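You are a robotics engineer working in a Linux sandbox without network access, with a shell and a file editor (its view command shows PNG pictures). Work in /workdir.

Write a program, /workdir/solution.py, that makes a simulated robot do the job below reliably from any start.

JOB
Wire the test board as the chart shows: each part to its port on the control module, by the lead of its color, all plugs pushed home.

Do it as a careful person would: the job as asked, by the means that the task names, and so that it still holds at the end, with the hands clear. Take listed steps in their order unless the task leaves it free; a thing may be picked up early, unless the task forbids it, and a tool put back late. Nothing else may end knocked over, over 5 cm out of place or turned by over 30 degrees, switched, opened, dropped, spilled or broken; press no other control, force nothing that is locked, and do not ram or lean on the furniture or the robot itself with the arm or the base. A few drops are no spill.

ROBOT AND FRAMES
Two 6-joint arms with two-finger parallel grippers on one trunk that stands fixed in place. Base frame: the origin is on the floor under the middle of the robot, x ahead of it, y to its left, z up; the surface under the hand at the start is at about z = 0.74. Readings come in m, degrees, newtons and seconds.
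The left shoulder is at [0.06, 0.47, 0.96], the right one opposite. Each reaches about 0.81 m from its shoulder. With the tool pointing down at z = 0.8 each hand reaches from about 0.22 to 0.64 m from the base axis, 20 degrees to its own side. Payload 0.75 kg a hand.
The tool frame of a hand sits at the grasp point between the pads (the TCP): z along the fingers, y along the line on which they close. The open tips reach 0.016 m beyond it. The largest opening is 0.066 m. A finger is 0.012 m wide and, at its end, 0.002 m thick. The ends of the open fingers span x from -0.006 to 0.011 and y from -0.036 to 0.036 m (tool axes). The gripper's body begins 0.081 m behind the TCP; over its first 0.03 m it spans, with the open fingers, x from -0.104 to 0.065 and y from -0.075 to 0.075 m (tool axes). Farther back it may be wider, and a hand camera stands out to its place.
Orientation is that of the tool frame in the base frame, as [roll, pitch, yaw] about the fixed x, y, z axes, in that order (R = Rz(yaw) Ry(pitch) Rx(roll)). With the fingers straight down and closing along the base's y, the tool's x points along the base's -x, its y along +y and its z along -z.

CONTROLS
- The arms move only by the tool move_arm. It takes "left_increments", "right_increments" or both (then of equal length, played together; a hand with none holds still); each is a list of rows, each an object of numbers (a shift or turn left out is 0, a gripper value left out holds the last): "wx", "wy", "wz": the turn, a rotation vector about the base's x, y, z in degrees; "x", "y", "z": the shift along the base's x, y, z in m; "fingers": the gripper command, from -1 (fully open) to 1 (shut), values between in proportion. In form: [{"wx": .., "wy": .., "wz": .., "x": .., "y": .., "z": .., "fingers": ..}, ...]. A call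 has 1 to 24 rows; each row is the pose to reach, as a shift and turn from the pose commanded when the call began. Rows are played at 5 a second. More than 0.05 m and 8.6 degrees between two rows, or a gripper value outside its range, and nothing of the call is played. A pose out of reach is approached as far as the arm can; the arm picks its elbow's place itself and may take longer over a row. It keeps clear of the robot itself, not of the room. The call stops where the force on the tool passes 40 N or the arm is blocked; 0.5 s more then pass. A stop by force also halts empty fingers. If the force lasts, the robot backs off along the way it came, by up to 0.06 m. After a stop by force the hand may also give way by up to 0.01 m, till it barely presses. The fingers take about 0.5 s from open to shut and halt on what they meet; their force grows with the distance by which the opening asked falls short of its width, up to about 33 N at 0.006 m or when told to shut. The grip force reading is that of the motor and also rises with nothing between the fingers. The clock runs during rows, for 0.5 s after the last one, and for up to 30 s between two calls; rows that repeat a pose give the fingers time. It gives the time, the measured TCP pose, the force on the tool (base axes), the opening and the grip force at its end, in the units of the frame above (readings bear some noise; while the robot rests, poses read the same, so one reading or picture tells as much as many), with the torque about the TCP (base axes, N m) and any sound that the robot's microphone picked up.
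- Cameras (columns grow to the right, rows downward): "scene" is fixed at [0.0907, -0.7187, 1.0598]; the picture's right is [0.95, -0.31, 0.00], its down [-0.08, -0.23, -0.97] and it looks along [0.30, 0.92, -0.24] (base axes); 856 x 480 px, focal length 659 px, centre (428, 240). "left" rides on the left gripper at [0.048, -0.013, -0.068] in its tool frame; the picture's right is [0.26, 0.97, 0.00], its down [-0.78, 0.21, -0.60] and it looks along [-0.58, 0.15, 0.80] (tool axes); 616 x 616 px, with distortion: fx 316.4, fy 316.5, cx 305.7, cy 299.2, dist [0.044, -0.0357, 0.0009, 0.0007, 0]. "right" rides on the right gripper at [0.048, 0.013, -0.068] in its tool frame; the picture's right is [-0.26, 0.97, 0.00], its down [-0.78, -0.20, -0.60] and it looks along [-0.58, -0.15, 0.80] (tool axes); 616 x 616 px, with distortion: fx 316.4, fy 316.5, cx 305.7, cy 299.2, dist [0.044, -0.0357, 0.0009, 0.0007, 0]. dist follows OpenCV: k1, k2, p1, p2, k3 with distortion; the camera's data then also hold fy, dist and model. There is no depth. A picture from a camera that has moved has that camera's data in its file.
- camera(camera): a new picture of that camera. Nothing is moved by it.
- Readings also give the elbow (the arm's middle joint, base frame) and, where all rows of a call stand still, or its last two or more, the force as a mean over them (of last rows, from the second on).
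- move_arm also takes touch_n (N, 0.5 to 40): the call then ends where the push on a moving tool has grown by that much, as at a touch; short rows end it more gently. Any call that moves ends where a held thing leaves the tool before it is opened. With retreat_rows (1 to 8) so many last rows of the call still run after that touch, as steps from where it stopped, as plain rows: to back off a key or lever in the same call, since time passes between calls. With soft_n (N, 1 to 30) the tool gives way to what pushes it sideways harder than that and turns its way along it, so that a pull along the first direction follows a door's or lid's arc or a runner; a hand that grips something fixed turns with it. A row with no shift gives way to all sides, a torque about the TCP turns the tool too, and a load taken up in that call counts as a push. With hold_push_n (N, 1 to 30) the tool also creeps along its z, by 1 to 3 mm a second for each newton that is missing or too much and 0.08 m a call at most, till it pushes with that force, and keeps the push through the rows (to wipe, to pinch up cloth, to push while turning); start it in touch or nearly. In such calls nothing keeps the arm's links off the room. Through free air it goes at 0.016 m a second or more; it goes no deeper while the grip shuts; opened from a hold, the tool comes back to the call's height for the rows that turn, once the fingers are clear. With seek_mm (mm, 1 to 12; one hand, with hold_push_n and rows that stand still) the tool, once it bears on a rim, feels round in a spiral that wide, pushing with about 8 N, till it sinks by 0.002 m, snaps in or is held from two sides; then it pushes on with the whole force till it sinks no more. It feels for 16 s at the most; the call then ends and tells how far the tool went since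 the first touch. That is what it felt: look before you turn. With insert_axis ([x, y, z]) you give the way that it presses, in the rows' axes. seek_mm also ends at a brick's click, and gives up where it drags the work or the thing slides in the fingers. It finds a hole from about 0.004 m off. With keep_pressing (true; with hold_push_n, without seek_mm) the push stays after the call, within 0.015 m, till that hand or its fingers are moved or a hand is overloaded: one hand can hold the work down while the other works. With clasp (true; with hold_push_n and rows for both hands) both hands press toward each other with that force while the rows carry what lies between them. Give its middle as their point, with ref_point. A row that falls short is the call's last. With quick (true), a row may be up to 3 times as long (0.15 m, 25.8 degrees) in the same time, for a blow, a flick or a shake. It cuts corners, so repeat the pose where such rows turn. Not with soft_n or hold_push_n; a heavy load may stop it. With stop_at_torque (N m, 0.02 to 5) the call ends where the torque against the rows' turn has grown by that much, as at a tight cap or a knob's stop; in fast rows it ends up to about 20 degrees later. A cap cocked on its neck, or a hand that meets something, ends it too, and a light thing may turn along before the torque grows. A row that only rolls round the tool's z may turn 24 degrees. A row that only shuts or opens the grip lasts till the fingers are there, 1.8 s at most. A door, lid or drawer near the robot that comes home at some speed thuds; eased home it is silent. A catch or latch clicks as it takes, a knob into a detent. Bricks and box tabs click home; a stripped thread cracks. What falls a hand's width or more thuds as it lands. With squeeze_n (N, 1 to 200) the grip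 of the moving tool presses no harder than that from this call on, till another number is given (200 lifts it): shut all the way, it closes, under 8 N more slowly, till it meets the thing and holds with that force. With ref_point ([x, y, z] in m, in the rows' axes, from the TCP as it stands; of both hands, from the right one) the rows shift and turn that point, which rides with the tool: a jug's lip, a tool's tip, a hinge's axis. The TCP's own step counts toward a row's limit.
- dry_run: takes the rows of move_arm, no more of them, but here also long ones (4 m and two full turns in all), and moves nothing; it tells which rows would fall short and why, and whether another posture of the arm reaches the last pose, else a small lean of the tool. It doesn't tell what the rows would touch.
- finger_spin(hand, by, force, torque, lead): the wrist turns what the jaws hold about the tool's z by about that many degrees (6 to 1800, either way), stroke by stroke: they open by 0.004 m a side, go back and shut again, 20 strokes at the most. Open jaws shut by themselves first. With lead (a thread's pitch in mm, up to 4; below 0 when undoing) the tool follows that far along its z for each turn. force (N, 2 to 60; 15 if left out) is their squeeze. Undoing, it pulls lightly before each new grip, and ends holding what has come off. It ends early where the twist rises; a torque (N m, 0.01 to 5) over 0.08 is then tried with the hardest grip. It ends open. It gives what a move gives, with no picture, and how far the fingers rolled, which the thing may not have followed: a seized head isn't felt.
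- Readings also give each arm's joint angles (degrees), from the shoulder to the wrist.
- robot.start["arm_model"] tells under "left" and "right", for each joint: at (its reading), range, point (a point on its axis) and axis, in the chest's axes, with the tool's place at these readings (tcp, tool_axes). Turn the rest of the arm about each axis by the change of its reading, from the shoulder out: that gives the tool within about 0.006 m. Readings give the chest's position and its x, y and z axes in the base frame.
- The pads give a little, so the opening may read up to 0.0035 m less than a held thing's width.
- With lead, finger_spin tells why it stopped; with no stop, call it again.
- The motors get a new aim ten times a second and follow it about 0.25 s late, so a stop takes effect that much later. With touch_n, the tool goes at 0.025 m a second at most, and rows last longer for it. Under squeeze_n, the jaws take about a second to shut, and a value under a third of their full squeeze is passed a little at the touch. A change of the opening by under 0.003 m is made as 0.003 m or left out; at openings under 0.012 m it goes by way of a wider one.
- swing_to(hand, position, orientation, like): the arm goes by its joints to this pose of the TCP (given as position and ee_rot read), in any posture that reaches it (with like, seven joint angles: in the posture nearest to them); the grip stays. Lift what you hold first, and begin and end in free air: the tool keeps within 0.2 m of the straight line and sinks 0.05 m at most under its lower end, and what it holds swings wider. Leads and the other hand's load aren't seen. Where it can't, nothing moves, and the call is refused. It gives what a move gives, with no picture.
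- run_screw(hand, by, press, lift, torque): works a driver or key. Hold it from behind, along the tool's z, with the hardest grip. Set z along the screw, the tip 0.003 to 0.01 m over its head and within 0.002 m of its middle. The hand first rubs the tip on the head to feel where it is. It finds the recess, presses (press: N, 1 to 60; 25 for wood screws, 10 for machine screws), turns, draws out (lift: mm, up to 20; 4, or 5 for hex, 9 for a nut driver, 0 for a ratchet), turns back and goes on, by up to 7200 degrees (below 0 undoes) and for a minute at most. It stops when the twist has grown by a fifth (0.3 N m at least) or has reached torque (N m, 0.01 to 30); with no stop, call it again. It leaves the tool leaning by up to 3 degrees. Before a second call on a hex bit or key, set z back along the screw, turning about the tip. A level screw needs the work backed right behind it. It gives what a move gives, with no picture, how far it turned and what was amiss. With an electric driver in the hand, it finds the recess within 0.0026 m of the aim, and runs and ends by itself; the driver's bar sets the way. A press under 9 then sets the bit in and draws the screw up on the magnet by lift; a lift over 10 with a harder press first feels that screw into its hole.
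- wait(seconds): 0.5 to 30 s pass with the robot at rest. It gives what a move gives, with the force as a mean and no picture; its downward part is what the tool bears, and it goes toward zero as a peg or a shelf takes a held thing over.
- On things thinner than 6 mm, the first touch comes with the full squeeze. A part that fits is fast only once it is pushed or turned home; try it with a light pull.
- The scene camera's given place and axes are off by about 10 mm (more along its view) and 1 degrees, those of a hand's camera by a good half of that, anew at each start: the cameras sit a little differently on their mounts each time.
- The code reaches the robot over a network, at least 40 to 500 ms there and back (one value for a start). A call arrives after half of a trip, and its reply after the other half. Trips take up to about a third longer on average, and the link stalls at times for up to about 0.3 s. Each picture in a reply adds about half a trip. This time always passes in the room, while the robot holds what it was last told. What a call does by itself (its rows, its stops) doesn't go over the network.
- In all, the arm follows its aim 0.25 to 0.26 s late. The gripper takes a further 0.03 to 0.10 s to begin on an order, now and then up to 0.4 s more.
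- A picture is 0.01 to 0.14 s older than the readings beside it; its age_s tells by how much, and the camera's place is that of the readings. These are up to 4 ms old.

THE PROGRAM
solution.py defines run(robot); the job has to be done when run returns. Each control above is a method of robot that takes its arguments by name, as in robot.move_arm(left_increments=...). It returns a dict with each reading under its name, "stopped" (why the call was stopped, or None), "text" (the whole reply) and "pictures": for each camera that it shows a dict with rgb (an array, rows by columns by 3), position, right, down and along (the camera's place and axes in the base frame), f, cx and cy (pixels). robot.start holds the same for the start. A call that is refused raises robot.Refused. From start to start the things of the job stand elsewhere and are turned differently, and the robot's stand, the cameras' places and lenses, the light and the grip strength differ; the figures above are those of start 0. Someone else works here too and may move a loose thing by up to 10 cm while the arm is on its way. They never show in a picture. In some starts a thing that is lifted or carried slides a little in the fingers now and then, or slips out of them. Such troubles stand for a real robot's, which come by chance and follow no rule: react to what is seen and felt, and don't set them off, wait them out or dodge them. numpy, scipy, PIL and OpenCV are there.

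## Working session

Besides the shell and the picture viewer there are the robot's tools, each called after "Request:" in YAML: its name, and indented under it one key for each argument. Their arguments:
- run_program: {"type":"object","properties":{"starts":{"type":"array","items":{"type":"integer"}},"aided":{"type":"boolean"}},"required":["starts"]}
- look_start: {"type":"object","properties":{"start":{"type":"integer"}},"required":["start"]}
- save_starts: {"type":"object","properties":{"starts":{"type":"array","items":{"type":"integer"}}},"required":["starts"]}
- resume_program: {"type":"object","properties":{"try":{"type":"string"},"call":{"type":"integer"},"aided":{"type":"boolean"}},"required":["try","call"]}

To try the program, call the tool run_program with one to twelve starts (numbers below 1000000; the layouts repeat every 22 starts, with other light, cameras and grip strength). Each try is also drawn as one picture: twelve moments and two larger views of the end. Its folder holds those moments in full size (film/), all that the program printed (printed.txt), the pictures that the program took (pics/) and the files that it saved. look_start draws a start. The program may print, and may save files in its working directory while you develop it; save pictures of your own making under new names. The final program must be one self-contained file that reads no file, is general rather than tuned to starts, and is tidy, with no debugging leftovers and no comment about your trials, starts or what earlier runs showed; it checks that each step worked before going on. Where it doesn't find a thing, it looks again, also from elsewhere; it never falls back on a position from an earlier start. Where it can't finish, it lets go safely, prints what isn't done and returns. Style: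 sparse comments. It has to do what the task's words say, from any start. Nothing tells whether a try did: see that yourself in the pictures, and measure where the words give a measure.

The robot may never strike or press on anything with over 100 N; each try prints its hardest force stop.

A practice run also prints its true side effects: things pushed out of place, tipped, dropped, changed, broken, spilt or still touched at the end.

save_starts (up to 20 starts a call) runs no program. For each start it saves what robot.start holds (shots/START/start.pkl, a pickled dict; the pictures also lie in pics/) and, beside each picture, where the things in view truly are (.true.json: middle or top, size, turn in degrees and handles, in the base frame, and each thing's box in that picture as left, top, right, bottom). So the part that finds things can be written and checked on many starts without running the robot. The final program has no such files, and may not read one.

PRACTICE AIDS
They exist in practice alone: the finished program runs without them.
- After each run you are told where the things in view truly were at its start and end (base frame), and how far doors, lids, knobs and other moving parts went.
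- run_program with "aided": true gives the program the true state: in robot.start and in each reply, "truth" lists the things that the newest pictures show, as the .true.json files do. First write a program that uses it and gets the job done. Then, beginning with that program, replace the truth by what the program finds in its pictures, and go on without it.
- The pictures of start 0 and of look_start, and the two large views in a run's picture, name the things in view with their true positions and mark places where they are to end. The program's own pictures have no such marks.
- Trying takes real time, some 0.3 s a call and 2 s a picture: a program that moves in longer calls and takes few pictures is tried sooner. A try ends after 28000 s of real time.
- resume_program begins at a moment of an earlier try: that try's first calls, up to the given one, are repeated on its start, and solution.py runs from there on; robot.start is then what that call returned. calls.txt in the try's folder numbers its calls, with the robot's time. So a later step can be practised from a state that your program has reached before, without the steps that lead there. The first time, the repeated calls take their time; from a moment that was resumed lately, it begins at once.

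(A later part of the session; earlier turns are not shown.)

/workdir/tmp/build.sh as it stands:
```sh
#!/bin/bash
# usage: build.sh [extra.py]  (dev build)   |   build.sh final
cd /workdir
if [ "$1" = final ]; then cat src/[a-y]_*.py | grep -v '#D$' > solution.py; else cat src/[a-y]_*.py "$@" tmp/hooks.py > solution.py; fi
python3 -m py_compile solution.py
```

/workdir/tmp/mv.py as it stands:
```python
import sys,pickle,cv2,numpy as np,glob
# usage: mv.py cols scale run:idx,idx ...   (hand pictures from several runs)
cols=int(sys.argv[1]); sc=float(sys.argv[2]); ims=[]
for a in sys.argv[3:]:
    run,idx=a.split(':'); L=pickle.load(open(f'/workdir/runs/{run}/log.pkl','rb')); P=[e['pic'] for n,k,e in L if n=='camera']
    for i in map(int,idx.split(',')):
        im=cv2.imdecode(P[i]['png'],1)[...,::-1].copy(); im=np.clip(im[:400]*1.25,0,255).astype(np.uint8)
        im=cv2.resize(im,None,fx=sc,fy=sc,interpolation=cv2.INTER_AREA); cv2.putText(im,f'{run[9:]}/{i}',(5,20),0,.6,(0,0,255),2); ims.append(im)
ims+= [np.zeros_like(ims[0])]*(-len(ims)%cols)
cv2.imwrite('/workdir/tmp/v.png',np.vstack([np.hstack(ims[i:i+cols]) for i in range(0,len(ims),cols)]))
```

```bash
cd /workdir && cat src/i_errand.py
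```

```text
# ---------------------------------------------------------------- one plug on its way to its socket

PLUG_WIDTHS, SIDE_WIDTHS, CABLE_WIDTHS = (0.0158, 0.0177), (0.0135, 0.0158), (-0.001, 0.0075)
AROUND_PLUG, CLOSE_AROUND, LETTING_GO, CAGE = 0.030, 0.0245, 0.027, 0.0205
FINGER_PLACES = {(back, opening, lift): 0.6 * (back is not None) + 0.7 * (opening < AROUND_PLUG) + lift ** 2 / 14
                 for back in (None, 11.5, 21.5) for opening in (AROUND_PLUG, CLOSE_AROUND) for lift in (0, 4)}
CROWDED = 65
AIMS = ((0, 0.3), (0, 1.8), (0, -1.2), (1.5, 0.8), (-1.5, 0.8))
NOSE_TIP = np.array([NOSE[1, 0] * MM, 0, 0])
DOWN = np.array([0, 0, -1.0])
ROLLING = ((0, 0, 0, 40), (0, 35, 0, 40), (0, 70, 0, 40), (62, 53, 68, 35), (95, 20, 72, 25), (135, 0, 72, 25),
           (120, 0, 60, 15), (120, 0, 56, 3))  # yaw, pitch, roll, height


def on_side(plug):
    return abs(plug[2, 1]) > abs(plug[2, 2])


class Errand:
    """`held` is the plug's pose in the tool's frame, while it is in the fingers, and `rest` where it last lay.

    `hint` is where to look for it.
    """

    def __init__(self, bench, colour, name):
        self.bench, self.survey, self.planner = bench, bench.survey, bench.planner
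        self.colour, self.name = colour, name
        self.arm = self.held = self.hint = self.rest = None
        self.failed_grasps, self.failed_places, self.pinched = [], [], []
        self.tugs = self.failures = self.rolled = self.doubted_grips = 0
        self.begun = self.askew = False

    @property
    def plug(self):
        return self.arm.tool @ self.held

    @property
    def pad(self):
        return apply(inv(self.held), PAD)

    @property
    def hands(self):
        return [arm for arm, _ in self.planner.ways_in(self.name)]

    # ------------------------------------------------------------ taking up

    def level(self, plug):
        """A lying plug's pose with its flattest side up, and without the slight leans that are only noise."""
        middle = apply(plug, MIDDLE)
        middle[2] = max(middle[2], self.survey.table + 0.004)
        pitch = np.clip(-np.arcsin(plug[2, 0]), -30 * DEG, 30 * DEG)
        roll = np.clip(wrap(4 * np.arctan2(plug[2, 1], plug[2, 2])) / 4, -15 * DEG, 15 * DEG)
        return lying(middle, heading(plug), roll * (abs(roll) > 9 * DEG), pitch * (abs(pitch) > 5 * DEG))

    def refit(self, plug, radius, good=is_plug):
        """A sighting of the plug near where it was seen; None if it isn't there."""
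        view = self.arm.look()
        images = plug_images(view, self.colour)
        fit = plug_near(view, images, slopes(view, images), apply(plug, MIDDLE), self.survey.table,
                        heading(plug) + np.arange(-18, 19, 6) * DEG, radius)
        note("  refit", round(fit.share, 2), is_plug(fit), show(view.T @ fit.T), gap(view.T @ fit.T, plug)[3:] / MM)  #D
        masks = self.bench.leads_in(view, inv(view.T) @ self.survey.board)
        return Sighting(view, fit.T, masks, self.colour) if good(fit) else None

    def finger_place(self, sightings, tilts):
        """The tilt, and where along the plug, how wide open and how high the fingers meet least else."""
        plug, choices = self.level(sightings[-1].plug), []
        for tilt, place in itertools.product(tilts, FINGER_PLACES):
            back, opening, lift = place
            X = needed_space(grasp(tilt, back, lift), opening)
            crowd = crowding(sightings, plug, X) + 3 * int(self.planner.in_plate(apply(plug, X)).sum())
            if self.planner.ease(self.arm, self.arm.tool, plug @ grasp(tilt, back, lift)) < -2:
                crowd = np.inf
            cost = np.sqrt(crowd) + FINGER_PLACES[place] + 2.5 * self.failed_places.count(place) - 0.5 * tilts[tilt]
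            choices.append((cost, crowd, tilt, place))
        note("  place", min(choices, key=lambda choice: choice[0])[1:], max(choices, key=lambda choice: (choice[3] == (None, AROUND_PLUG, 0), tilts[choice[2]]))[1:3])  #D
        return min(choices, key=lambda choice: choice[0])[1:]

    def take_up(self, sighting, tilts):
        """Grip a plug with one of these tilts. Tells whether it did, which it doesn't among other leads."""
        arm = self.arm
        self.bench.use(arm)
        arm.travel(backed(self.level(sighting.plug) @ grasp(max(tilts, key=tilts.get)), 0.05), 0.85, AROUND_PLUG)
        near = self.refit(sighting.plug, 0.012)
        if near is None:
            raise Failed("the plug was not where it had been seen")
        crowd, tilt, place = self.finger_place([sighting, near], tilts)
        if crowd > CROWDED * (1 + self.tugs / 2) / (1 + 2 * self.failures):
            return False
        back, opening, lift = place
        grip = grasp(tilt, back, max(lift, 4 * on_side(near.plug)))
        arm.slide(backed(self.level(near.plug) @ grip, 0.02), 0.012, opening=opening if opening < AROUND_PLUG else None)
        plug = self.level((self.refit(near.plug, 0.005) or near).plug)
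        too_low = apply(plug, corners(BODY) * MM)[:, 2].min() + MM - apply(plug @ grip, FINGER_TIPS)[:, 2].min()
        self.failed_places.append(place)
        self.shut_at(shift(z=max(0, too_low)) @ plug @ grip, (SIDE_WIDTHS[0], PLUG_WIDTHS[1]))
        self.failed_places.pop()
        self.held, self.rest = inv(grip), plug
        return True

    def shut_at(self, target, widths):
        if self.arm.reach(target)[2] > 0.007:
            raise Failed("the fingers did not get down")
        self.arm.grip(0)
        note("  grip", self.arm.opening)  #D
        if not widths[0] < self.arm.opening < widths[1]:
            raise Failed("the fingers did not close on the right thing")

    def check_grip(self):
        if self.arm.opening < SIDE_WIDTHS[0]:
            self.held = None
            raise Failed("the plug slipped out")

    def look_at_held(self):
        view = self.arm.look()
        fit = held_plug(view, self.colour, self.arm.mount @ self.held, self.pad)
        note("  in hand", round(fit.share, 2), [fit.share_of(k) for k in range(2)], untwist(inv(self.held) @ inv(self.arm.mount) @ fit.T) * U)  #D
        held = inv(self.arm.mount) @ fit.T
        plausible = norm(apply(inv(held), PAD) - self.pad) < 0.005 and norm(gap(held, self.held)[:3]) < 10 * DEG
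        if fit.share > (0.45 if plausible else 0.6):
            self.held = held
        self.askew = fit.share < (0.65 if self.arm.opening > 0.0173 else 0.45 if plausible else 0.6)
        return view

    def draped(self, view):
        """Whether another lead hangs over the plug in the fingers."""
        T = self.arm.mount @ self.held
        body, whole = (view.hull(apply(T, box * MM)) for box in (corners(BODY), np.r_[corners(BODY), corners(NOSE)]))
        body &= 1 - view.hull(apply(T, corners(NOSE) * MM), 4)
        covered = [np.sum(coloured(view, colour) & (cv2.erode(body if colour == "white" else whole, disc(4)) > 0))
                   for colour in WIRING if colour != self.colour]
        note("  draped", int(max(covered)))  #D
        return max(covered) > 200

    def lift(self):
        """Lift the plug, and draw it out from under a lead that comes up with it."""
        for _ in range(3):
            self.arm.slide(shift(z=0.04) @ self.arm.tool, 0.015)
            self.check_grip()
            if not self.draped(self.look_at_held()):
                return
            drawn = pose(p=-0.045 * self.plug[:3, 0] * [1, 1, 0] + 0.035 * DOWN) @ self.arm.tool
            if self.planner.ease(self.arm, drawn) < 0:
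                return
            self.arm.slide(drawn, 0.012)

    # ------------------------------------------------------------ drawing a plug into the open by its cable

    def tug(self, sighting):
        table, anchor = self.survey.table, self.bench.anchor(self.colour)
        cable = [row for row in sighting.cable(table) if anchor is None or norm(row[1:3] - anchor[:2]) > 0.07]
        untried = [row for row in cable if all(norm(row[1:3] - place) > 0.02 for place in self.pinched[-3:])]
        room = self.bench.room(self.colour)
        plan = self.planner.tug(sighting.plug, untried, anchor, room) or self.planner.tug(sighting.plug, cable, anchor, room)
        self.tugs += 1
        if plan is None:
            raise Failed("the cable can't be reached")
        self.arm, grip, opening, angle, pull = plan
        note(" tug", self.colour, show(sighting.plug), self.arm.side, (apply(grip, FINGER_END) / MM).round(), "yaw", round(heading(grip @ tilted(0)) / DEG), "tilt", round(np.arccos(-grip[2, 2]) / DEG), "opening", round(opening, 3), pull / MM)  #D
        self.pinched.append(apply(grip, FINGER_END)[:2])
        self.bench.use(self.arm)
        self.arm.travel(backed(grip, 0.04), 0.85, opening)
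        view = self.arm.look()
        plan = cv2.GaussianBlur(Map.of(view, np.float32(coloured(view, self.colour)), table + 0.003), (0, 0), 1.5)
        along, across = np.array([np.cos(angle), np.sin(angle), 0]), np.array([-np.sin(angle), np.cos(angle), 0])
        offsets = np.arange(-14, 15) * MM
        score = sum(plan[tuple(Map.cell(apply(grip, FINGER_END) + s * MM * along + np.outer(offsets, across)).T)]
                    for s in range(-8, 9, 4))
        note("  cable", round(score.max(), 1), offsets[score.argmax()] / MM)  #D
        if score.max() < 1.5:
            raise Failed("the cable was not where it had been seen")
        grip = pose(p=offsets[score.argmax()] * across) @ grip
        self.arm.slide(backed(grip, 0.02), 0.01)
        self.shut_at(grip, CABLE_WIDTHS)
        arc = ((0.05, 0.01), (0.3, 0.028), (0.9, 0.028), (1, 0.006))
        self.arm.glide([pose(p=s * pull - height * DOWN) @ grip for s, height in arc], 0.012, touch_n=25)
        note("  pulled", self.arm.opening)  #D
        self.hint = (sighting.middle + pull)[:2]
        self.let_go()

    # ------------------------------------------------------------ laying down

    def carry(self, plug):
        stopped = self.arm.travel(plug @ inv(self.held), self.survey.table + 0.085, step=0.022)
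        self.hint = self.arm.tool[:2, 3]
        self.check_grip()
        if stopped:
            raise Failed("the lead or the hand caught on something")

    def spot(self, turns, worth=lambda spot: 0, plug=None):
        def total(spot):
            T = spot @ inv(self.held)
            winds_up = abs(inverse(self.arm.side, T)[5] - self.arm.joints[5]) > 240 * DEG
            return 3 * min(self.planner.ease_above(self.arm, T) - 3, 0) - 60 * winds_up + worth(spot)

        plug = self.plug if plug is None else plug
        spot = self.planner.spot(plug, self.bench.anchor(self.colour), self.bench.room(self.colour), turns, total)
        if spot is None:
            raise Failed("there was no place to lay the plug down")
        note("  spot", show(spot), round(total(spot), 1))  #D
        return spot

    def let_go(self, opening=LETTING_GO):
        self.arm.relax()
        self.arm.grip(max(opening, self.arm.opening))
        self.arm.slide(backed(self.arm.tool, 0.05), 0.02)
        self.held = None

    def lay_down(self, spot):
        self.carry(shift(z=0.012) @ spot)
        self.arm.reach(spot @ inv(self.held))
        self.let_go()

    def roll_over(self, bend):
        """A plug that lies on its side springs back from a mere twist, but stays flat once its cable is bent flatwise."""
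        def path(spot, way):
            poses = []
            for yaw, pitch, roll, height in ROLLING:
                turned = turn("z", way * yaw * DEG) @ turn("y", pitch * DEG) @ turn("x", way * roll * DEG)
                T = shift(z=height * MM) @ spot @ about(MIDDLE, turned) @ inv(self.held)
                lowest = apply(T, HAND_POINTS)[:, 2].min() - self.survey.table
                poses.append(shift(z=max(0, min(10, height - 1) * MM - lowest)) @ T)
            return poses

        def worth(spot, way):
            poses, to_board = path(spot, way), inv(self.survey.board)
            from_sockets = -max(apply(to_board @ T, HAND_POINTS)[:, 0].max() for T in poses[-2:]) / MM - 40
            from_trunk = min(backed(T, HAND)[0, 3] for T in poses) / MM - 205
            ease = min(self.planner.ease(self.arm, *poses), from_sockets / 3, from_trunk / 3)
            outward = max(0, abs((to_board @ spot)[1, 3] - 0.03) - 0.24)
            kinked = np.cos(heading(spot) - heading(straight)) < 0.7
            return (3 * min(ease - 1, 0) - 60 * norm((spot - straight)[:2, 3]) - 200 * outward - 7 * kinked
                    - 10 * (way == shunned) + 1.5 * (np.cos(heading(spot) + way * 120 * DEG) - 1))

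        shunned = np.sign(bend) if abs(bend) > 25 * DEG else self.rolled
        straight = self.plug @ about(MIDDLE, turn("z", -bend))
        spot = self.spot(range(-60, 61, 30), lambda spot: max(worth(spot, 1), worth(spot, -1)), straight)
        self.rolled = max((1, -1), key=lambda way: worth(spot, way))
        if worth(spot, self.rolled) < -32:
            raise Failed("there was no room to roll the plug over")
        poses = path(spot, self.rolled)
        note("  roll", 2, self.rolled, "bend", round(bend / DEG), round(worth(spot, self.rolled), 1), "anchored", self.bench.anchor(self.colour) is not None)  #D
        self.carry(poses[0] @ self.held)
        if not self.arm.glide(poses[1:-1], 0.02):
            self.arm.reach(poses[-1])
        self.let_go(0.022)

    def hand_over(self):
        """Lay the plug where the hand that serves its socket gets at it."""
        ways = self.planner.ways_in(self.name)
        taker = max(ways, key=ways.get)[0]
        tilts = sorted(tilt for each, tilt in ways if each is taker)

        def ease(spot, tilt):
            return min(0, min(self.planner.ease_above(taker, spot @ about(MIDDLE, turn("z", a * DEG)) @ grasp(tilt))
                              for a in (-25, 25)) - 6)

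        def worth(spot):
            return 2 * max(ease(spot, 0), ease(spot, 20)) + max(-5, ease(spot, tilts[0]))

        self.lay_down(self.spot((-20, 0, 20), worth))

    def regrip(self):
        """Set the plug down between barely open fingers, and grip it as its socket needs. Tells whether it did.

        Its cable is first bent a little too far, so that the plug doesn't spring away.
        """
        ways = self.planner.ways_in(self.name)
        grip = grasp(max((way for way in ways if way[0] is self.arm), key=ways.get)[1])
        halfway = moved(grip, gap(inv(self.held), grip) / 2)
        spot = self.spot(-heading(self.plug) / DEG * np.array([0, 0.25, 0.5, 0.75, 1]), lambda spot: 3 * min(
            self.planner.ease_above(self.arm, spot @ inv(self.held), spot @ halfway, spot @ grip) - 3, 0))
        x, y, _ = apply(spot, MIDDLE) - apply(self.rest, TRAIL)
        beyond = np.clip(1.5 * wrap(heading(spot) - np.arctan2(y, x)), -28 * DEG, 28 * DEG)
        bent = [shift(z=0.012) @ spot @ about(MIDDLE, turn("z", share * beyond)) for share in (1, 0.5, 0)]
        note("  retilt", round(np.arctan2(self.held[2, 0], -self.held[2, 2]) / DEG), round(np.arccos(-grip[2, 2]) / DEG), round(beyond / DEG), [self.planner.ease(self.arm, plug @ inv(self.held), spot @ inv(self.held)) > 0 for plug in bent].count(False))  #D
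        self.carry(max(bent, key=lambda plug: self.planner.ease(self.arm, plug @ inv(self.held), spot @ inv(self.held)) > 0))
        self.arm.reach(spot @ inv(self.held))
        self.arm.grip(CAGE)
        self.held = None
        self.arm.slide(shift(z=0.002) @ spot @ grip, 0.004)
        seen = self.refit(spot, 0.012, lambda fit: fit.share > 0.7 and fit.count > 20)
        plugs = [self.level(seen.plug), lying(seen.middle, heading(spot))] if seen else []
        plugs = [plug for plug in plugs if self.planner.ease(self.arm, plug @ grip) > -1]
        if not plugs:
            self.let_go()
            return False
        self.shut_at(plugs[0] @ grip, PLUG_WIDTHS)
        self.held, self.rest = inv(grip), plugs[0]
        self.lift()
        return True

    # ------------------------------------------------------------ plugging in

    def ready(self, enough=1.0):
        """Whether the plug is held by its middle, and at a tilt with which the arm reaches its socket."""
        x, _, z = self.pad / MM
        ease = self.planner.ease(self.arm, self.survey.socket(self.name) @ inv(self.held))
        note("  pad", self.pad / MM, "ease", round(ease, 1))  #D
        return -24.5 < x < -8 and -5 < z < 6 and ease > min(enough, max(self.planner.ways_in(self.name).values()) - 1.3)

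    def at_socket(self, socket, depth, y=0.0, z=0.0):
        """The plug with its nose so many millimetres into the socket and off its middle."""
        skew = self.planner.skew(self.arm, socket, self.held)
        return socket @ shift(depth * MM, y * MM, z * MM) @ skew @ pose(p=-NOSE_TIP)

    def locate(self, socket):
        """The plug in the fingers and its socket, both from one picture."""
        view = self.look_at_held()
        outline = np.r_[corners(BODY), corners(NOSE), corners([[-50, -4, -4], [-28, 4, 4]])] * MM
        view.blocked |= view.hull(apply(self.arm.mount @ self.held, outline), 3)
        fit = self.bench.fit_board(self.arm, view)
        if fit and socket is None:
            self.survey.add(self.arm, view, fit)
        if fit and (socket is None or fit.count > 100 or fit.share_of(list(SOCKETS).index(self.name))[0] >= 10):
            socket = view.T @ fit.T @ shift(y=SOCKETS[self.name] * MM)
        elif socket is None:
            socket = self.survey.socket(self.name)
        note("  board", fit and (fit.count, round(fit.share, 2), fit.share_of(list(SOCKETS).index(self.name))), "plug", untwist(inv(socket) @ self.plug) * U)  #D
        return socket

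    def depth(self, socket):
        return apply(inv(socket) @ self.plug, NOSE_TIP)[0] / MM

    def press(self, socket, places, forces):
        stopped = self.arm.press([self.at_socket(socket, *place) @ inv(self.held) for place in places],
                                 np.outer(np.broadcast_to(forces, len(places)), socket[:3, 0]))
        note("   press", np.max(forces), apply(inv(socket) @ self.plug, NOSE_TIP) / MM, untwist(inv(socket) @ self.plug)[:3] / DEG, self.arm.reply[self.arm.side + "_ft_force"], round(self.arm.read[1] / DEG, 1))  #D
        return stopped

    def stir(self, socket, depth, radius, force, steps=12):
        """Push along the socket while the nose goes round a small circle."""
        angles = np.linspace(0, 2 * np.pi, steps + 1)
        places = [(depth, radius * np.cos(a), radius * np.sin(a)) for a in angles] + [(depth,)]
        return self.press(socket, places, np.minimum(force, 6 + 4 * np.arange(len(places))))

    def enter(self, socket):
        """Feel the nose into the slot."""
        self.press(socket, [(-2,), (-1,), (0,), (1,), (2,), (2,), (2,)], [0, 0, 0, 0, 1, 3, 5])
        for radius in (1.3, 2.6):
            if self.depth(socket) < 4:
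                self.stir(socket, 2.5, radius, 6)
            if self.depth(socket) > 1.8:
                self.stir(socket, self.depth(socket) + 2.5, 0.8, 11, 6)
            if self.arm.snapped or self.depth(socket) > 4.8:
                return True
        return False

    def push_home(self, socket):
        """Push harder and harder until the plug snaps in, and then on to the bottom."""
        for force in (16, 22, 26, 28, 31):
            if not self.arm.snapped:
                self.stir(socket, min(10.5, self.depth(socket) + 3), 0.6, force, 6)
        if self.arm.snapped:
            self.stir(socket, 10.5, 0.3, 18, 5)
        return self.arm.snapped

    def insert(self):
        """Tells whether the held plug snapped home. Where its nose misses the slot, it aims a little elsewhere."""
        self.carry(self.at_socket(self.survey.socket(self.name), -26))
        socket = None
        for depth in (-17, -10):
            socket = self.locate(socket)
            if not self.ready(0):
                return False
            self.arm.slide(self.at_socket(socket, depth) @ inv(self.held), 0.004)
        for y, z in AIMS:
            socket = self.locate(socket)
            aim = socket @ shift(0, y * MM, z * MM)
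            self.arm.slide(self.at_socket(aim, -4) @ inv(self.held), 0.004)
            self.arm.snapped = False
            entered = self.enter(aim)
            if entered and self.push_home(aim):
                return True
            self.arm.relax()
            self.arm.slide(pose(p=-(self.depth(aim) + 12) * MM * aim[:3, 0]) @ self.arm.tool, 0.005)
            self.check_grip()
            if entered:
                self.look_at_held()
                raise Failed("the plug did not go home")
        self.look_at_held()
        return False

    def inspect(self):
        """Look at a plug that was put in, and push it again unless it is seen to be home. Tells whether it was."""
        ways = self.planner.ways_in(self.name)
        self.arm, tilt = max(ways, key=ways.get)
        self.bench.use(self.arm)
        self.arm.travel(backed(self.survey.socket(self.name) @ grasp(tilt), 0.05), HIGH, AROUND_PLUG)
        view, board = self.bench.see(self.arm)
        out = self.bench.stands_out(view, board, self.name)
        if out is not None and out < (1.3 if any(arm.popped for arm in self.survey.arms) else 2.6):
            return True
        socket = view.T @ board @ shift(y=SOCKETS[self.name] * MM)
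        plug = socket @ shift(-(out or 0) * MM)
        self.arm.slide(backed(plug @ grasp(tilt), 0.022), 0.01)
        self.arm.snapped = False
        try:
            self.shut_at(plug @ grasp(tilt), (SIDE_WIDTHS[0], 0.025))
            self.held = inv(self.arm.tool) @ plug
            self.push_home(socket)
        except Failed as why:
            note("FAILED", self.colour, self.name, "inspection", why)  #D
            if self.arm.opening < SIDE_WIDTHS[0]:
                del self.bench.seated[self.name]
        self.let_go()
        return False

    # ------------------------------------------------------------ the steps in their order

    def choose(self, plug):
        """The best arm for a plug and the worth of its good tilts, shunning those that have failed."""
        options = {(arm, tilt): worth - sum(12 * np.exp(-abs(tilt - failed) / 15)
                                            for other, failed in self.failed_grasps if other is arm)
                   for (arm, tilt), worth in self.planner.grasps(self.level(plug), self.name, on_side(plug)).items()}
        if not options:
            return None, {}
        best = max(options, key=options.get)
        return best[0], {tilt: worth for (arm, tilt), worth in options.items() if arm is best[0] and worth > options[best] - 4}

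    def bring(self, sighting):
        """Take the held plug into its socket, or to where it can be taken up better. Tells whether it is home."""
        if self.arm.opening < PLUG_WIDTHS[0]:
            self.roll_over(sighting.bend(self.survey.table))
            return False
        self.lift()
        for _ in range(4 if self.arm in self.hands else 0):
            self.doubted_grips += self.askew
            if self.askew and self.doubted_grips % 3:
                break
            if not self.ready():
                if not self.regrip():
                    return False
            elif self.insert():
                self.let_go()
                return True
        self.hand_over()
        return False

    def recover(self):
        """Let go of what is in the fingers, on the table."""
        if self.held is not None:
            try:
                self.lay_down(shift(z=0.006) @ self.spot((0,)))
            except Failed:
                self.let_go()
        elif self.arm is not None:
            self.let_go()

    def step(self, sighting, seen=True):
        """One go at a loose plug, or at its cable if the plug isn't seen. Tells whether it is home."""
        self.hint, self.begun = sighting.middle[:2], True
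        self.arm, tilts = self.choose(sighting.plug) if seen else (None, {})
        note(" take", self.colour, show(sighting.plug), self.arm and self.arm.side, tilts and max(tilts, key=tilts.get), "for", self.name)  #D
        try:
            if tilts and self.failures < 2 and self.take_up(sighting, tilts):
                return self.bring(sighting)
            self.failures, tilts = 0, {}
            self.tug(sighting)
        except Failed as why:
            note("FAILED", self.colour, self.name, why)  #D
            if tilts:
                self.failures += 1
                self.failed_grasps.append((self.arm, max(tilts, key=tilts.get)))
            self.recover()
        return False
```

```bash
cd /workdir && cat src/j_job.py tmp/hooks.py tmp/mkstate.py; cat tmp/sum.py
```

```text
# ---------------------------------------------------------------- the job

def expected_place(bench, colour, name):
    """Where the loose plug for a socket was last seen, drawn after the lead's other end if that is home."""
    side = np.sign(2 * SOCKETS[name] - sum(map(SOCKETS.get, WIRING[colour])))
    place = max(bench.last_seen[colour], key=lambda place: side * place[1], default=None)
    anchor = bench.anchor(colour)
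    if place is None or anchor is None:
        return place
    return anchor[:2] + (place - anchor[:2]) * min(1, 0.345 / norm(place - anchor[:2]))


def find_end(bench, errand):
    """A sighting of the loose plug for a socket, well in view: of two, the one on the socket's side."""
    colour = errand.colour
    side = np.sign(SOCKETS[errand.name] - SOCKETS[WIRING[colour][1]])
    found = bench.scan({colour: 1}, errand.hint, errand.hands)[colour]
    if len(found) == 1 and side * np.sin(heading(found[0].plug)) < 0 and not errand.begun and bench.anchor(colour) is None:
        found = bench.scan({colour: 2}, errand.hint, errand.hands)[colour] or found
    if not found:
        return None
    if not errand.begun:
        best = max(found, key=lambda sighting: side * sighting.middle[1])
    else:
        best = min(found, key=lambda sighting: norm(sighting.middle[:2] - errand.hint))
    if best.shows(apply(best.plug, corners([[-75, -28, 0], [15, 28, 0]]) * MM))[1].any():
        again = bench.look_at(best.middle[:2], [colour], errand.hands).get(colour, [])
        best = next((sighting for sighting in again if norm(sighting.middle - best.middle) < 0.03), best)
    return best


def attend(bench, errand):
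    """Go at one plug until it is home."""
    if not errand.begun:
        errand.hint = expected_place(bench, errand.colour, errand.name)
    unseen = 0
    for _ in range(10):
        if errand.name in bench.seated or unseen == 3:
            return
        checkpoint(bench)  #D
        seen = find_end(bench, errand)
        sighting = seen or bench.loose_end(errand.colour, errand.hands)
        unseen += seen is None
        if sighting is None:
            return
        if errand.step(sighting, seen is not None):
            bench.seated[errand.name] = errand.colour
            note("SEATED", errand.colour, errand.name, round(errand.arm.reply["t"]))  #D


def work(bench):
    """Wire the leads until a round of inspection finds all plugs home.

    Each goes into its part first, so that it is pulled and not pushed over the table.
    """
    errands = {name: Errand(bench, colour, name) for colour, names in WIRING.items() for name in names}
    doubts = dict.fromkeys(SOCKETS, 0)
    for _ in range(5):
        for errand in errands.values():
            attend(bench, errand)
        checkpoint(bench)  #D
        doubted = [name for name in SOCKETS if name in bench.seated and doubts[name] < 2 and not errands[name].inspect()]
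        note("DOUBTED", doubted)  #D
        for name in doubted:
            doubts[name] = doubts[name] + 1 if name in bench.seated else 0
        if not doubted and len(bench.seated) == len(SOCKETS):
            return


def run(robot):
    bench = Bench(robot)
    try:
        bench.calibrate()
        bench.last_seen = {colour: [sighting.middle[:2] for sighting in found]
                           for colour, found in bench.scan(dict.fromkeys(WIRING, 2)).items()}
        work(bench)
    except (Failed, robot.Refused) as why:
        print("Stopped:", why)
    for arm in bench.arms.values():
        with contextlib.suppress(Failed):
            bench.park(arm)
    missing = [f"{colour} to {name}" for colour, names in WIRING.items() for name in names if name not in bench.seated]
    print("Not done: " + ", ".join(missing) if missing else "All ten plugs are home.")

# ---- development hooks
import pickle as _pk, traceback as _tb
np.set_printoptions(suppress=True,precision=1,linewidth=200,floatmode='maxprec')
LOG=[]; U=np.array([57.3,57.3,57.3,1e3,1e3,1e3]); _JOB=[]; _OUT=[]
def note(*a): _OUT.append(' '.join(map(str,a)))
def show(P):
    m=apply(P,MIDDLE)*1e3; e=Rotation.from_matrix(P[:3,:3]).as_euler('xyz',degrees=True)
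    return '(%.0f %.0f %.0f | r%.0f p%.0f h%.0f)'%(*m,*e)
class Spy:
    def __init__(s,robot): s.r=robot; s.start=robot.start; s.Refused=robot.Refused; s.n=0; s.np=0
    def __getattr__(s,name):
        def call(**kw):
            r=getattr(s.r,name)(**kw); s.n+=1
            e={k:v for k,v in r.items() if k!='pictures'}
            if name=='camera':
                p=dict(r['pictures'][kw['camera']]); p['png']=cv2.imencode('.jpg',p.pop('rgb'),[1,97,cv2.IMWRITE_JPEG_SAMPLING_FACTOR,cv2.IMWRITE_JPEG_SAMPLING_FACTOR_444])[1]; e['pic']=p
                if _JOB and kw['camera']!='scene':
                    j=_JOB[0]; a=j.arms[kw['camera']]
                    e['ctx']=dict(state=j.survey.state.copy(),mount=a.mount,gains=a.gains,opening=a.opening,seated=dict(j.seated),nominal=a.nominal,side=a.side,caller=[f.name for f in _tb.extract_stack()[-6:-1]])
                note(f'      [call {s.n} pic {s.np} {kw["camera"]}]'); s.np+=1
            else:
                extra=[l for l in r['text'].split('\n') if l.startswith(('heard','stopped')) or 'reach' in l or 'since' in l or 'left the' in l]
                if extra: note(f'      [call {s.n}]',' | '.join(x[:150] for x in extra))
            LOG.append((name,kw,e)); return r
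        return call
_init=Bench.__init__
def _new(s,robot): _init(s,robot); _JOB[:]=[s]
Bench.__init__=_new
STATES={}
def checkpoint(b):
    import zlib
    STATES[len(LOG)]=zlib.compress(_pk.dumps(dict(state=b.survey.state.tolist(),cov=b.survey.cov.tolist(),seated=dict(b.seated),parked=set(b.parked),last_seen={c:[P.tolist() for P in v] for c,v in b.last_seen.items()},clutter={c:np.packbits(m).tobytes() for c,m in b.clutter.items()},arms={s:{k:np.array(getattr(a,k)).tolist() for k in ('mount','gains','nominal','slack','dead_band')} for s,a in b.arms.items()})))
    note('  checkpoint',len(LOG))
_run=run
def run(robot):
    spy=Spy(robot)
    try: _run(spy)
    except Exception: note(_tb.format_exc()); print(_tb.format_exc())
    finally:
        _pk.dump(LOG,open('log.pkl','wb')); _pk.dump(STATES,open('states.pkl','wb')); open('trace.txt','w').write('\n'.join(_OUT)+'\n')
        print(' ; '.join(l for l in _OUT if l.startswith('FAILED'))[:600])
# mkstate.py RUN:CALL ... -> tmp/state.py with restore(robot) from the last checkpoint up to that call
import sys,pickle,base64
out={}
for a in sys.argv[1:]:
    run,call=a.split(':')
    S=pickle.load(open(f'/workdir/runs/{run}/states.pkl','rb')); k=max(c for c in S if c<=int(call))
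    L=pickle.load(open(f'/workdir/runs/{run}/log.pkl','rb')); e=[e for n,kw,e in L[:k] if 'left_position' in e][-1]
    print(run,'checkpoint',k,e['t']); out[tuple(e['left_position']+e['right_position'])]=base64.b64encode(S[k])
open('/workdir/tmp/state.py','w').write('_S=%r\n'%out+'''
def restore(robot):
    import zlib,base64
    here=np.r_[robot.start['left_position'],robot.start['right_position']]
    S=_pk.loads(zlib.decompress(base64.b64decode(_S[min(_S,key=lambda k:norm(here-k))])))
    robot.start=dict(robot.start,pictures={s:dict(rgb=np.zeros((4,4,3)),f=1,cx=0,cy=0,right=[1,0,0],down=[0,1,0],along=[0,0,1],position=[0,0,0]) for s in ('left','right')})
    b=Bench(robot); b.survey.state=np.array(S['state']); b.survey.cov=np.array(S['cov']); b.seated=S['seated']; b.parked=S['parked']
    b.last_seen={c:[np.array(P) for P in v] for c,v in S['last_seen'].items()}
    b.clutter={c:np.unpackbits(np.frombuffer(m,np.uint8)).reshape(Map.SIZE)>0 for c,m in S['clutter'].items()}
    for i,(s,a) in enumerate(b.arms.items()):
        for k,v in S['arms'][s].items(): setattr(a,k,np.array(v))
        a.offsets=b.survey.state[6*i:6*i+6]
    return b
def run(robot):
    bench=restore(robot); work(bench)
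    for arm in bench.arms.values(): bench.park(arm)
    print(bench.seated)
''')
import sys,re,glob
for d in sys.argv[1:]:
  for f in sorted(glob.glob(f'/workdir/runs/{d}*/trace.txt')):
    out=[]; n=0
    for l in open(f):
        s=l.strip(); m=re.match(r'\[call (\d+)',s)
        if m: n=m[1]
        if s.startswith('take'):
            p=s.split(')')[1].split(); out.append(f'{n}:{s.split()[1][0]}{p[0][0]}{p[1]}')
        elif s.startswith('tug'): out.append('TUG')
        elif s.startswith('retilt'): out.append('RT%s>%s'%tuple(s.split()[1:3]))
        elif s.startswith('spot'): out.append('sp')
        elif s.startswith('roll '): out.append('ROLL')
        elif s.startswith('draped') and int(s.split()[1])>200: out.append('DRAPED')
        elif s.startswith('FAILED'): out.append('FAIL(%s)'%' '.join(s.split()[-3:]))
        elif s.startswith('SEATED'): out.append('|')
        elif s.startswith('DOUBTED') and s!='DOUBTED []': out.append(s)
        elif m and ('pop' in s or 'thud' in s or 'stopped' in s or 'left the' in s): out.append('<%s %s>'%(n,re.sub(r'\[call \d+\] ','',s)[:40]))
        elif 'Traceback' in s: out.append('CRASH')
    print(f.split('/')[-2],' '.join(out))
```

```bash
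cd /workdir && python3 tmp/mkstate.py 022_start27:336 && tmp/build.sh tmp/state.py && python3 tmp/sum.py 022_start27 && grep -n "checkpoint" runs/022_start27/trace.txt | tail -12
```

```text
022_start27 checkpoint 336 647.5
022_start27 46:gr25 | 72:gl20 | 97:bl20 | 122:bl20 TUG 134:bl20 | 160:wr20 <203 stopped in row 10 (right hand): the arm > <204 heard: snap | stopped in row 9 (right ha> | 211:wl20 | 237:rl20 | 263:rl20 | 289:yN{} TUG FAIL(not get down) 301:yN{} TUG 311:yl20 |
431:  checkpoint 381
454:  checkpoint 406
477:  checkpoint 432
497:  checkpoint 451
520:  checkpoint 476
543:  checkpoint 502
563:  checkpoint 521
586:  checkpoint 546
609:  checkpoint 572
629:  checkpoint 591
652:  checkpoint 616
675:  checkpoint 642
```

Request:
resume_program:
  try: "022_start27"
  call: 336
  aided: true

```text
start 27: the program ran to its end; ended at 1675 s after 589 calls; force stops 0; side effects: none; picture: runs/025_start27/film.png
truly, at the start (base frame, m): yellow lead middle [0.217, 0.1, 0.743]; yellow plug middle [0.223, 0.306, 0.748], turned -2.0 degrees; yellow plug middle [0.212, -0.106, 0.748], turned 178.0 degrees; red lead middle [0.368, 0.285, 0.743]; red plug middle [0.396, 0.489, 0.748], turned -7.0 degrees; red plug middle [0.349, 0.08, 0.748], turned 174.0 degrees; white lead middle [0.295, 0.137, 0.743]; white plug middle [0.313, 0.342, 0.748], turned -5.0 degrees; white plug middle [0.277, -0.068, 0.748], turned 175.0 degrees; blue lead middle [0.403, 0.089, 0.743]; blue plug middle [0.384, 0.293, 0.748], turned 2.0 degrees; blue plug middle [0.424, -0.116, 0.748], turned -174.0 degrees; green lead middle [0.391, 0.086, 0.744]; green plug middle [0.429, 0.285, 0.748], turned 0.0 degrees; green plug middle [0.349, -0.113, 0.748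], turned 176.0 degrees; thumb nut middle [0.51, 0.641, 0.864], turned -90.0 degrees
truly, at the end (base frame, m): yellow lead middle [0.434, 0.016, 0.777]; yellow plug middle [0.49, 0.09, 0.78], turned -89.0 degrees; yellow plug middle [0.491, 0.025, 0.779], turned 90.0 degrees; red lead middle [0.398, 0.272, 0.759]; red plug middle [0.491, 0.395, 0.78], turned -88.0 degrees; red plug middle [0.491, 0.17, 0.78], turned -90.0 degrees; white lead middle [0.398, 0.009, 0.759]; white plug middle [0.491, 0.13, 0.78], turned -89.0 degrees; white plug middle [0.491, -0.105, 0.78], turned -90.0 degrees; blue lead middle [0.401, 0.251, 0.764]; blue plug middle [0.491, 0.315, 0.78], turned -91.0 degrees; blue plug middle [0.491, 0.25, 0.78], turned -89.0 degrees; green lead middle [0.403, 0.084, 0.758]; green plug middle [0.491, 0.21, 0.78], turned -90.0 degrees; green plug middle [0.491, -0.04, 0.78], turned -90.0 degrees; thumb nut middle [0.51, 0.641, 0.864], turned -90.0 degrees
{'wash motor': 'green', 'port 2': 'green', 'inlet valve': 'blue', 'port 1': 'blue', 'sensor': 'white', 'port 4': 'white', 'heater': 'red', 'port 3': 'red', 'port 5': 'yellow', 'door switch': 'yellow'}
FAILED yellow door switch the cable was not where it had been seen ; FAILED yellow door switch the plug was not where it had been seen
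```

```bash
cd /workdir && python3 tmp/sum.py 025 && cut -c1-220 runs/025_start27/trace.txt | head -150
```

```text
025_start27 28:yN{} TUG 62:yN{} TUG 96:yN{} TUG 152:yN{} TUG 188:yN{} TUG 222:yN{} TUG <228 stopped in row 6 (left hand): the force > 276:yN{} TUG 312:yN{} TUG 346:yN{} TUG FAIL(had been seen) 398:yN{} TUG 432:yN{} TUG 442:yl40 FAIL(had been seen) 460:yN{} TUG 470:yl10 sp RT9>40 489:yl10 sp RT10>40 sp 516:yN{} TUG 526:yl0 sp RT-2>40 543:yl35 <563 heard: snap | stopped in row 8 (left han> |
  checkpoint 0
      [call 3 pic 0 right]
 look right [ 208. -106.] -10
   sees {}
      [call 5 pic 1 right]
 look right [251. -76.] -10
   sees {}
      [call 7 pic 2 right]
 look right [331. -36.] -10
   sees {}
      [call 10 pic 3 left]
 look left [251. 124.] -10
   sees {}
      [call 13 pic 4 right]
 look right [391. -37.] -10
   sees {}
      [call 16 pic 5 left]
 look left [392. 183.] -10
   sees {}
      [call 18 pic 6 left]
 look left [252. 324.] -10
   sees {}
      [call 20 pic 7 left]
 look left [332. 364.] -10
   sees {}
      [call 22 pic 8 left]
 look left [392. 403.] -10
   sees {}
      [call 24 pic 9 left]
 look left [283. 504.] -10
   sees {}
      [call 26 pic 10 left]
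 look left [393. 543.] -10
   sees {}
      [call 28 pic 11 left]
 look left [247.  73.] -10
  loose end (181 65 743 | r0 p0 h-173) 1080
 take yellow (181 65 743 | r0 p0 h-173) None {} for door switch
 tug yellow (181 65 743 | r0 p0 h-173) left [240.  74. 738.] yaw -4 tilt 0 opening 0.016 [110.   0.   0.]
      [call 30 pic 12 left]
  cable 4.4 2.0
   miss [-0.  -0.5  0.3] [1.1, -0.8, 2.5]
  grip 0.0007
  pulled 0.0007
  checkpoint 36
      [call 38 pic 13 left]
 look left [291.  65.] -10
   sees {}
      [call 40 pic 14 left]
 look left [253. 124.] -10
   sees {}
      [call 42 pic 15 left]
 look left [332. -36.] 0
   sees {}
      [call 45 pic 16 right]
 look right [252. -76.] -10
   sees {}
      [call 47 pic 17 right]
 look right [392. -36.] -10
   sees {}
      [call 50 pic 18 left]
 look left [393. 184.] -10
   sees {}
      [call 52 pic 19 left]
 look left [253. 324.] -10
   sees {}
      [call 54 pic 20 left]
 look left [333. 364.] -10
   sees {}
      [call 56 pic 21 left]
 look left [394. 404.] -10
   sees {}
      [call 58 pic 22 left]
 look left [284. 504.] -10
   sees {}
      [call 60 pic 23 left]
 look left [394. 544.] -10
   sees {}
      [call 62 pic 24 left]
 look left [245.  81.] -10
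  loose end (184 56 743 | r0 p0 h-157) 1211
 take yellow (184 56 743 | r0 p0 h-157) None {} for door switch
 tug yellow (184 56 743 | r0 p0 h-157) left [217.  66. 739.] yaw 10 tilt 12 opening 0.016 [110.   0.   0.]
      [call 64 pic 25 left]
  cable 4.4 2.0
   miss [-0.7  1.5  0.1] [-0.2, 2.7, 5.4]
  grip 0.001
  pulled 0.0007
  checkpoint 70
      [call 72 pic 26 left]
 look left [294.  56.] -10
   sees {}
      [call 74 pic 27 left]
 look left [254. 124.] -10
   sees {}
      [call 76 pic 28 left]
 look left [333. -36.] 0
   sees {}
      [call 79 pic 29 right]
 look right [253. -76.] -10
   sees {}
      [call 81 pic 30 right]
 look right [393. -36.] -10
   sees {}
      [call 84 pic 31 left]
 look left [394. 184.] -10
   sees {}
      [call 86 pic 32 left]
 look left [254. 324.] -10
   sees {}
      [call 88 pic 33 left]
 look left [335. 364.] -10
   sees {}
      [call 90 pic 34 left]
 look left [395. 404.] -10
   sees {}
      [call 92 pic 35 left]
 look left [285. 504.] -10
   sees {}
      [call 94 pic 36 left]
 look left [395. 544.] -10
   sees {}
      [call 96 pic 37 left]
 look left [244.  76.] -10
  loose end (184 47 744 | r0 p0 h-154) 1374
 take yellow (184 47 744 | r0 p0 h-154) None {} for door switch
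 tug yellow (184 47 744 | r0 p0 h-154) left [261.  63. 739.] yaw -2 tilt 0 opening 0.016 [103.4  37.6   0. ]
      [call 98 pic 38 left]
  cable 4.6 5.0
   miss [ 1.3  0.7 -0.6] [1.2, -0.3, 2.2]
  grip 0.0
  pulled 0.0
  checkpoint 104
      [call 106 pic 39 left]
  check heater (1.0, 99, array([ 0.3,  0.4,  1.3,  0.6, -0. , -0.3]))
      [call 108 pic 40 left]
  check inlet valve (0.7, 71, array([-0.3,  1.3, -0.4, -0.8,  0. ,  0. ]))
      [call 110 pic 41 left]
  check port 1 (0.9, 91, array([-0.4,  1.4,  0.6,  0.2, -0. , -0.2]))
      [call 112 pic 42 left]
  check port 2 (0.83, 85, array([ 0.1, -0.4, -0.2,  0.3,  0. , -0.3]))
      [call 114 pic 43 left]
  check port 3 (0.88, 89, array([-0.4,  0.2, -0.4,  0.2,  0.3, -0.1]))
      [call 116 pic 44 left]
  check port 4 (0.94, 95, array([-0.4,  0.3,  0.3,  0. ,  0.3, -0. ]))
      [call 118 pic 45 left]
  check port 5 (0.84, 85, array([-0.1, -0.4, -0.4,  0.3,  0.3, -0.2]))
      [call 121 pic 46 right]
  check wash motor (1.0, 102, array([-0.1,  1.2, -0.3,  1. ,  0.1, -0.3]))
      [call 123 pic 47 right]
```

View /workdir/runs/025_start27/film.png

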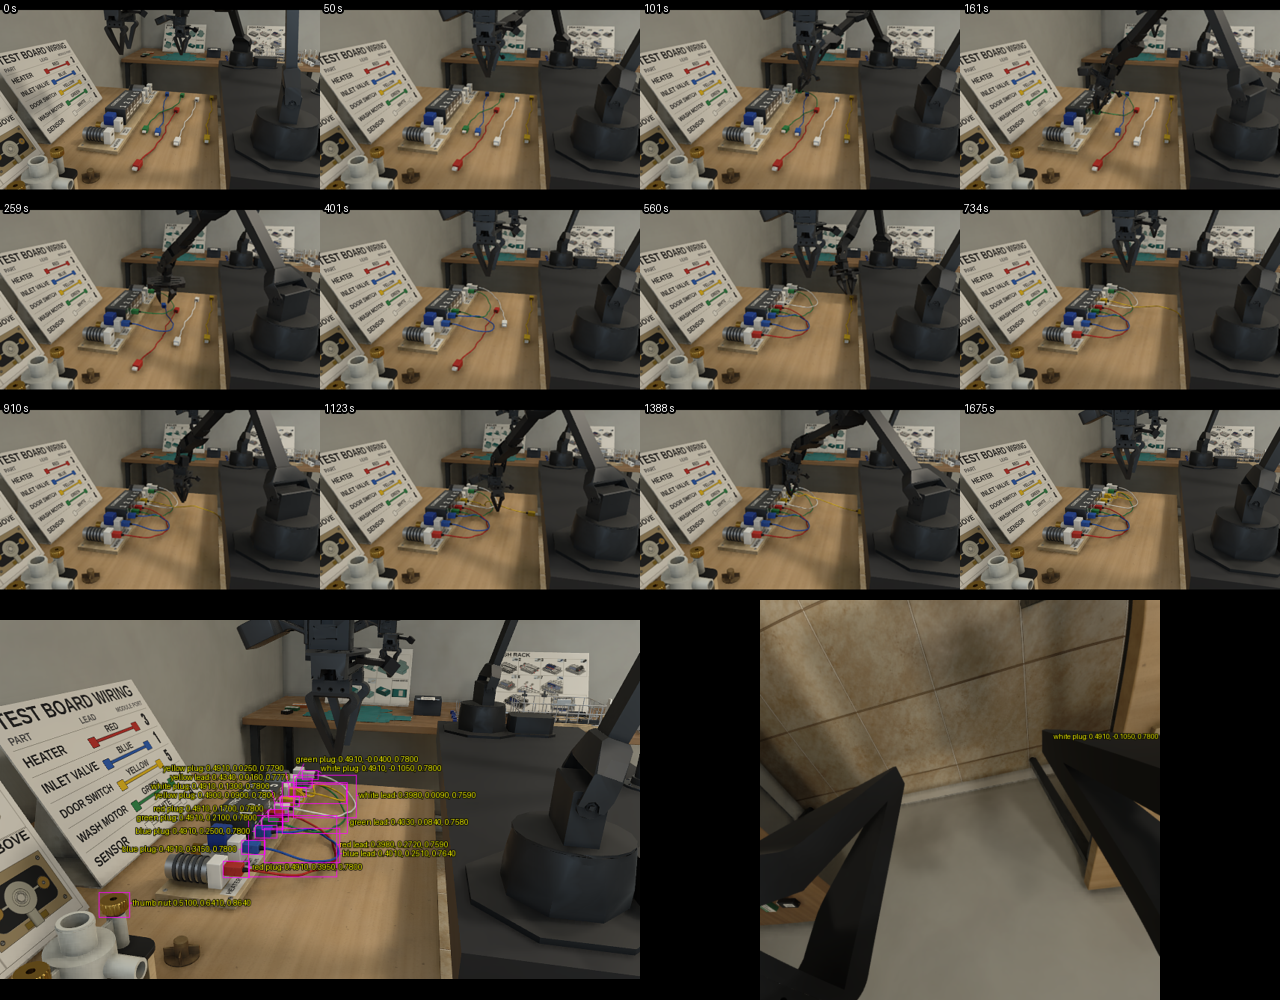

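```bash
cd /workdir && grep -E "loose end|tug |grip|pulled|cable|stopped|FAILED" runs/025_start27/trace.txt | cut -c1-200 | head -70; grep -B2 "loose end" runs/025_start27/trace.txt | grep pic | awk '{print $4}' | tr '\n' ','
```

```text
  loose end (181 65 743 | r0 p0 h-173) 1080
 tug yellow (181 65 743 | r0 p0 h-173) left [240.  74. 738.] yaw -4 tilt 0 opening 0.016 [110.   0.   0.]
  cable 4.4 2.0
  grip 0.0007
  pulled 0.0007
  loose end (184 56 743 | r0 p0 h-157) 1211
 tug yellow (184 56 743 | r0 p0 h-157) left [217.  66. 739.] yaw 10 tilt 12 opening 0.016 [110.   0.   0.]
  cable 4.4 2.0
  grip 0.001
  pulled 0.0007
  loose end (184 47 744 | r0 p0 h-154) 1374
 tug yellow (184 47 744 | r0 p0 h-154) left [261.  63. 739.] yaw -2 tilt 0 opening 0.016 [103.4  37.6   0. ]
  cable 4.6 5.0
  grip 0.0
  pulled 0.0
  loose end (291 70 745 | r0 p0 h174) 899
 tug yellow (291 70 745 | r0 p0 h174) left [327.  75. 740.] yaw -10 tilt 0 opening 0.019 [30.6 25.7  0. ]
  cable 4.5 5.0
  grip 0.0003
  pulled 0.0003
  loose end (318 82 745 | r0 p0 h168) 667
 tug yellow (318 82 745 | r0 p0 h168) left [356.  78. 740.] yaw -40 tilt 0 opening 0.016 [-30.6 -25.7   0. ]
  cable 4.4 3.0
  grip 0.001
  pulled 0.001
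  loose end (328 72 745 | r0 p0 h165) 749
 tug yellow (328 72 745 | r0 p0 h165) left [398.  69. 740.] yaw 23 tilt 0 opening 0.016 [-55.   95.3   0. ]
  cable 4.6 3.0
  grip 0.0003
      [call 228] stopped in row 6 (left hand): the force on the tool changed by as much as was asked; the commanded pose now lies on the row's line, as far along as th
  pulled 0.0003
  loose end (184 88 745 | r0 p0 h-160) 1657
 tug yellow (184 88 745 | r0 p0 h-160) left [239.  92. 740.] yaw 8 tilt 0 opening 0.016 [110.   0.   0.]
  cable 4.6 5.0
  grip 0.0
  pulled 0.0
  loose end (288 83 745 | r0 p0 h173) 705
 tug yellow (288 83 745 | r0 p0 h173) left [331.  90. 740.] yaw -16 tilt 0 opening 0.016 [30.6 25.7  0. ]
  cable 4.6 4.0
  grip 0.0
  pulled 0.0
  loose end (343 71 745 | r0 p0 h-172) 560
 tug yellow (343 71 745 | r0 p0 h-172) left [357.  95. 740.] yaw -77 tilt 12 opening 0.024 [-6.9 39.4  0. ]
  cable 0.1 12.0
FAILED yellow door switch the cable was not where it had been seen
  loose end (344 81 746 | r0 p0 h164) 778
 tug yellow (344 81 746 | r0 p0 h164) left [278. 110. 741.] yaw 0 tilt 0 opening 0.016 [  19.1 -108.3    0. ]
  cable 4.6 0.0
  grip 0.0
  pulled 0.0
  loose end (342 55 746 | r0 p0 h-179) 847
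 tug yellow (342 55 746 | r0 p0 h-179) left [400.  67. 741.] yaw 5 tilt 12 opening 0.033 [80.  0.  0.]
  cable 3.8 -5.0
  grip 0.0
  pulled 0.0
FAILED yellow door switch the plug was not where it had been seen
 tug yellow (176 48 754 | r34 p2 h170) left [239.  37. 741.] yaw -9 tilt 0 opening 0.016 [110.   0.   0.]
  cable 4.3 3.0
  grip 0.0017
  pulled 0.0017
  grip 0.0167
  grip 0.0167
  grip 0.017
 tug yellow (276 139 748 | r1 p-1 h131) left [300. 113. 741.] yaw -52 tilt 0 opening 0.016 [40.  0.  0.]
  cable 4.4 3.0
  grip 0.002
  pulled 0.002
  grip 0.0167
  grip 0.017
      [call 563] heard: snap | stopped in row 8 (left hand): the arm was blocked; the commanded pose is now the measured one
11,24,37,59,72,85,107,120,133,155,168,
```

```bash
cd /workdir && python3 tmp/mv.py 4 0.62 025_start27:11,12,24,25,37,38,59,60,72,73,85,86
```

```text
(no output)
```

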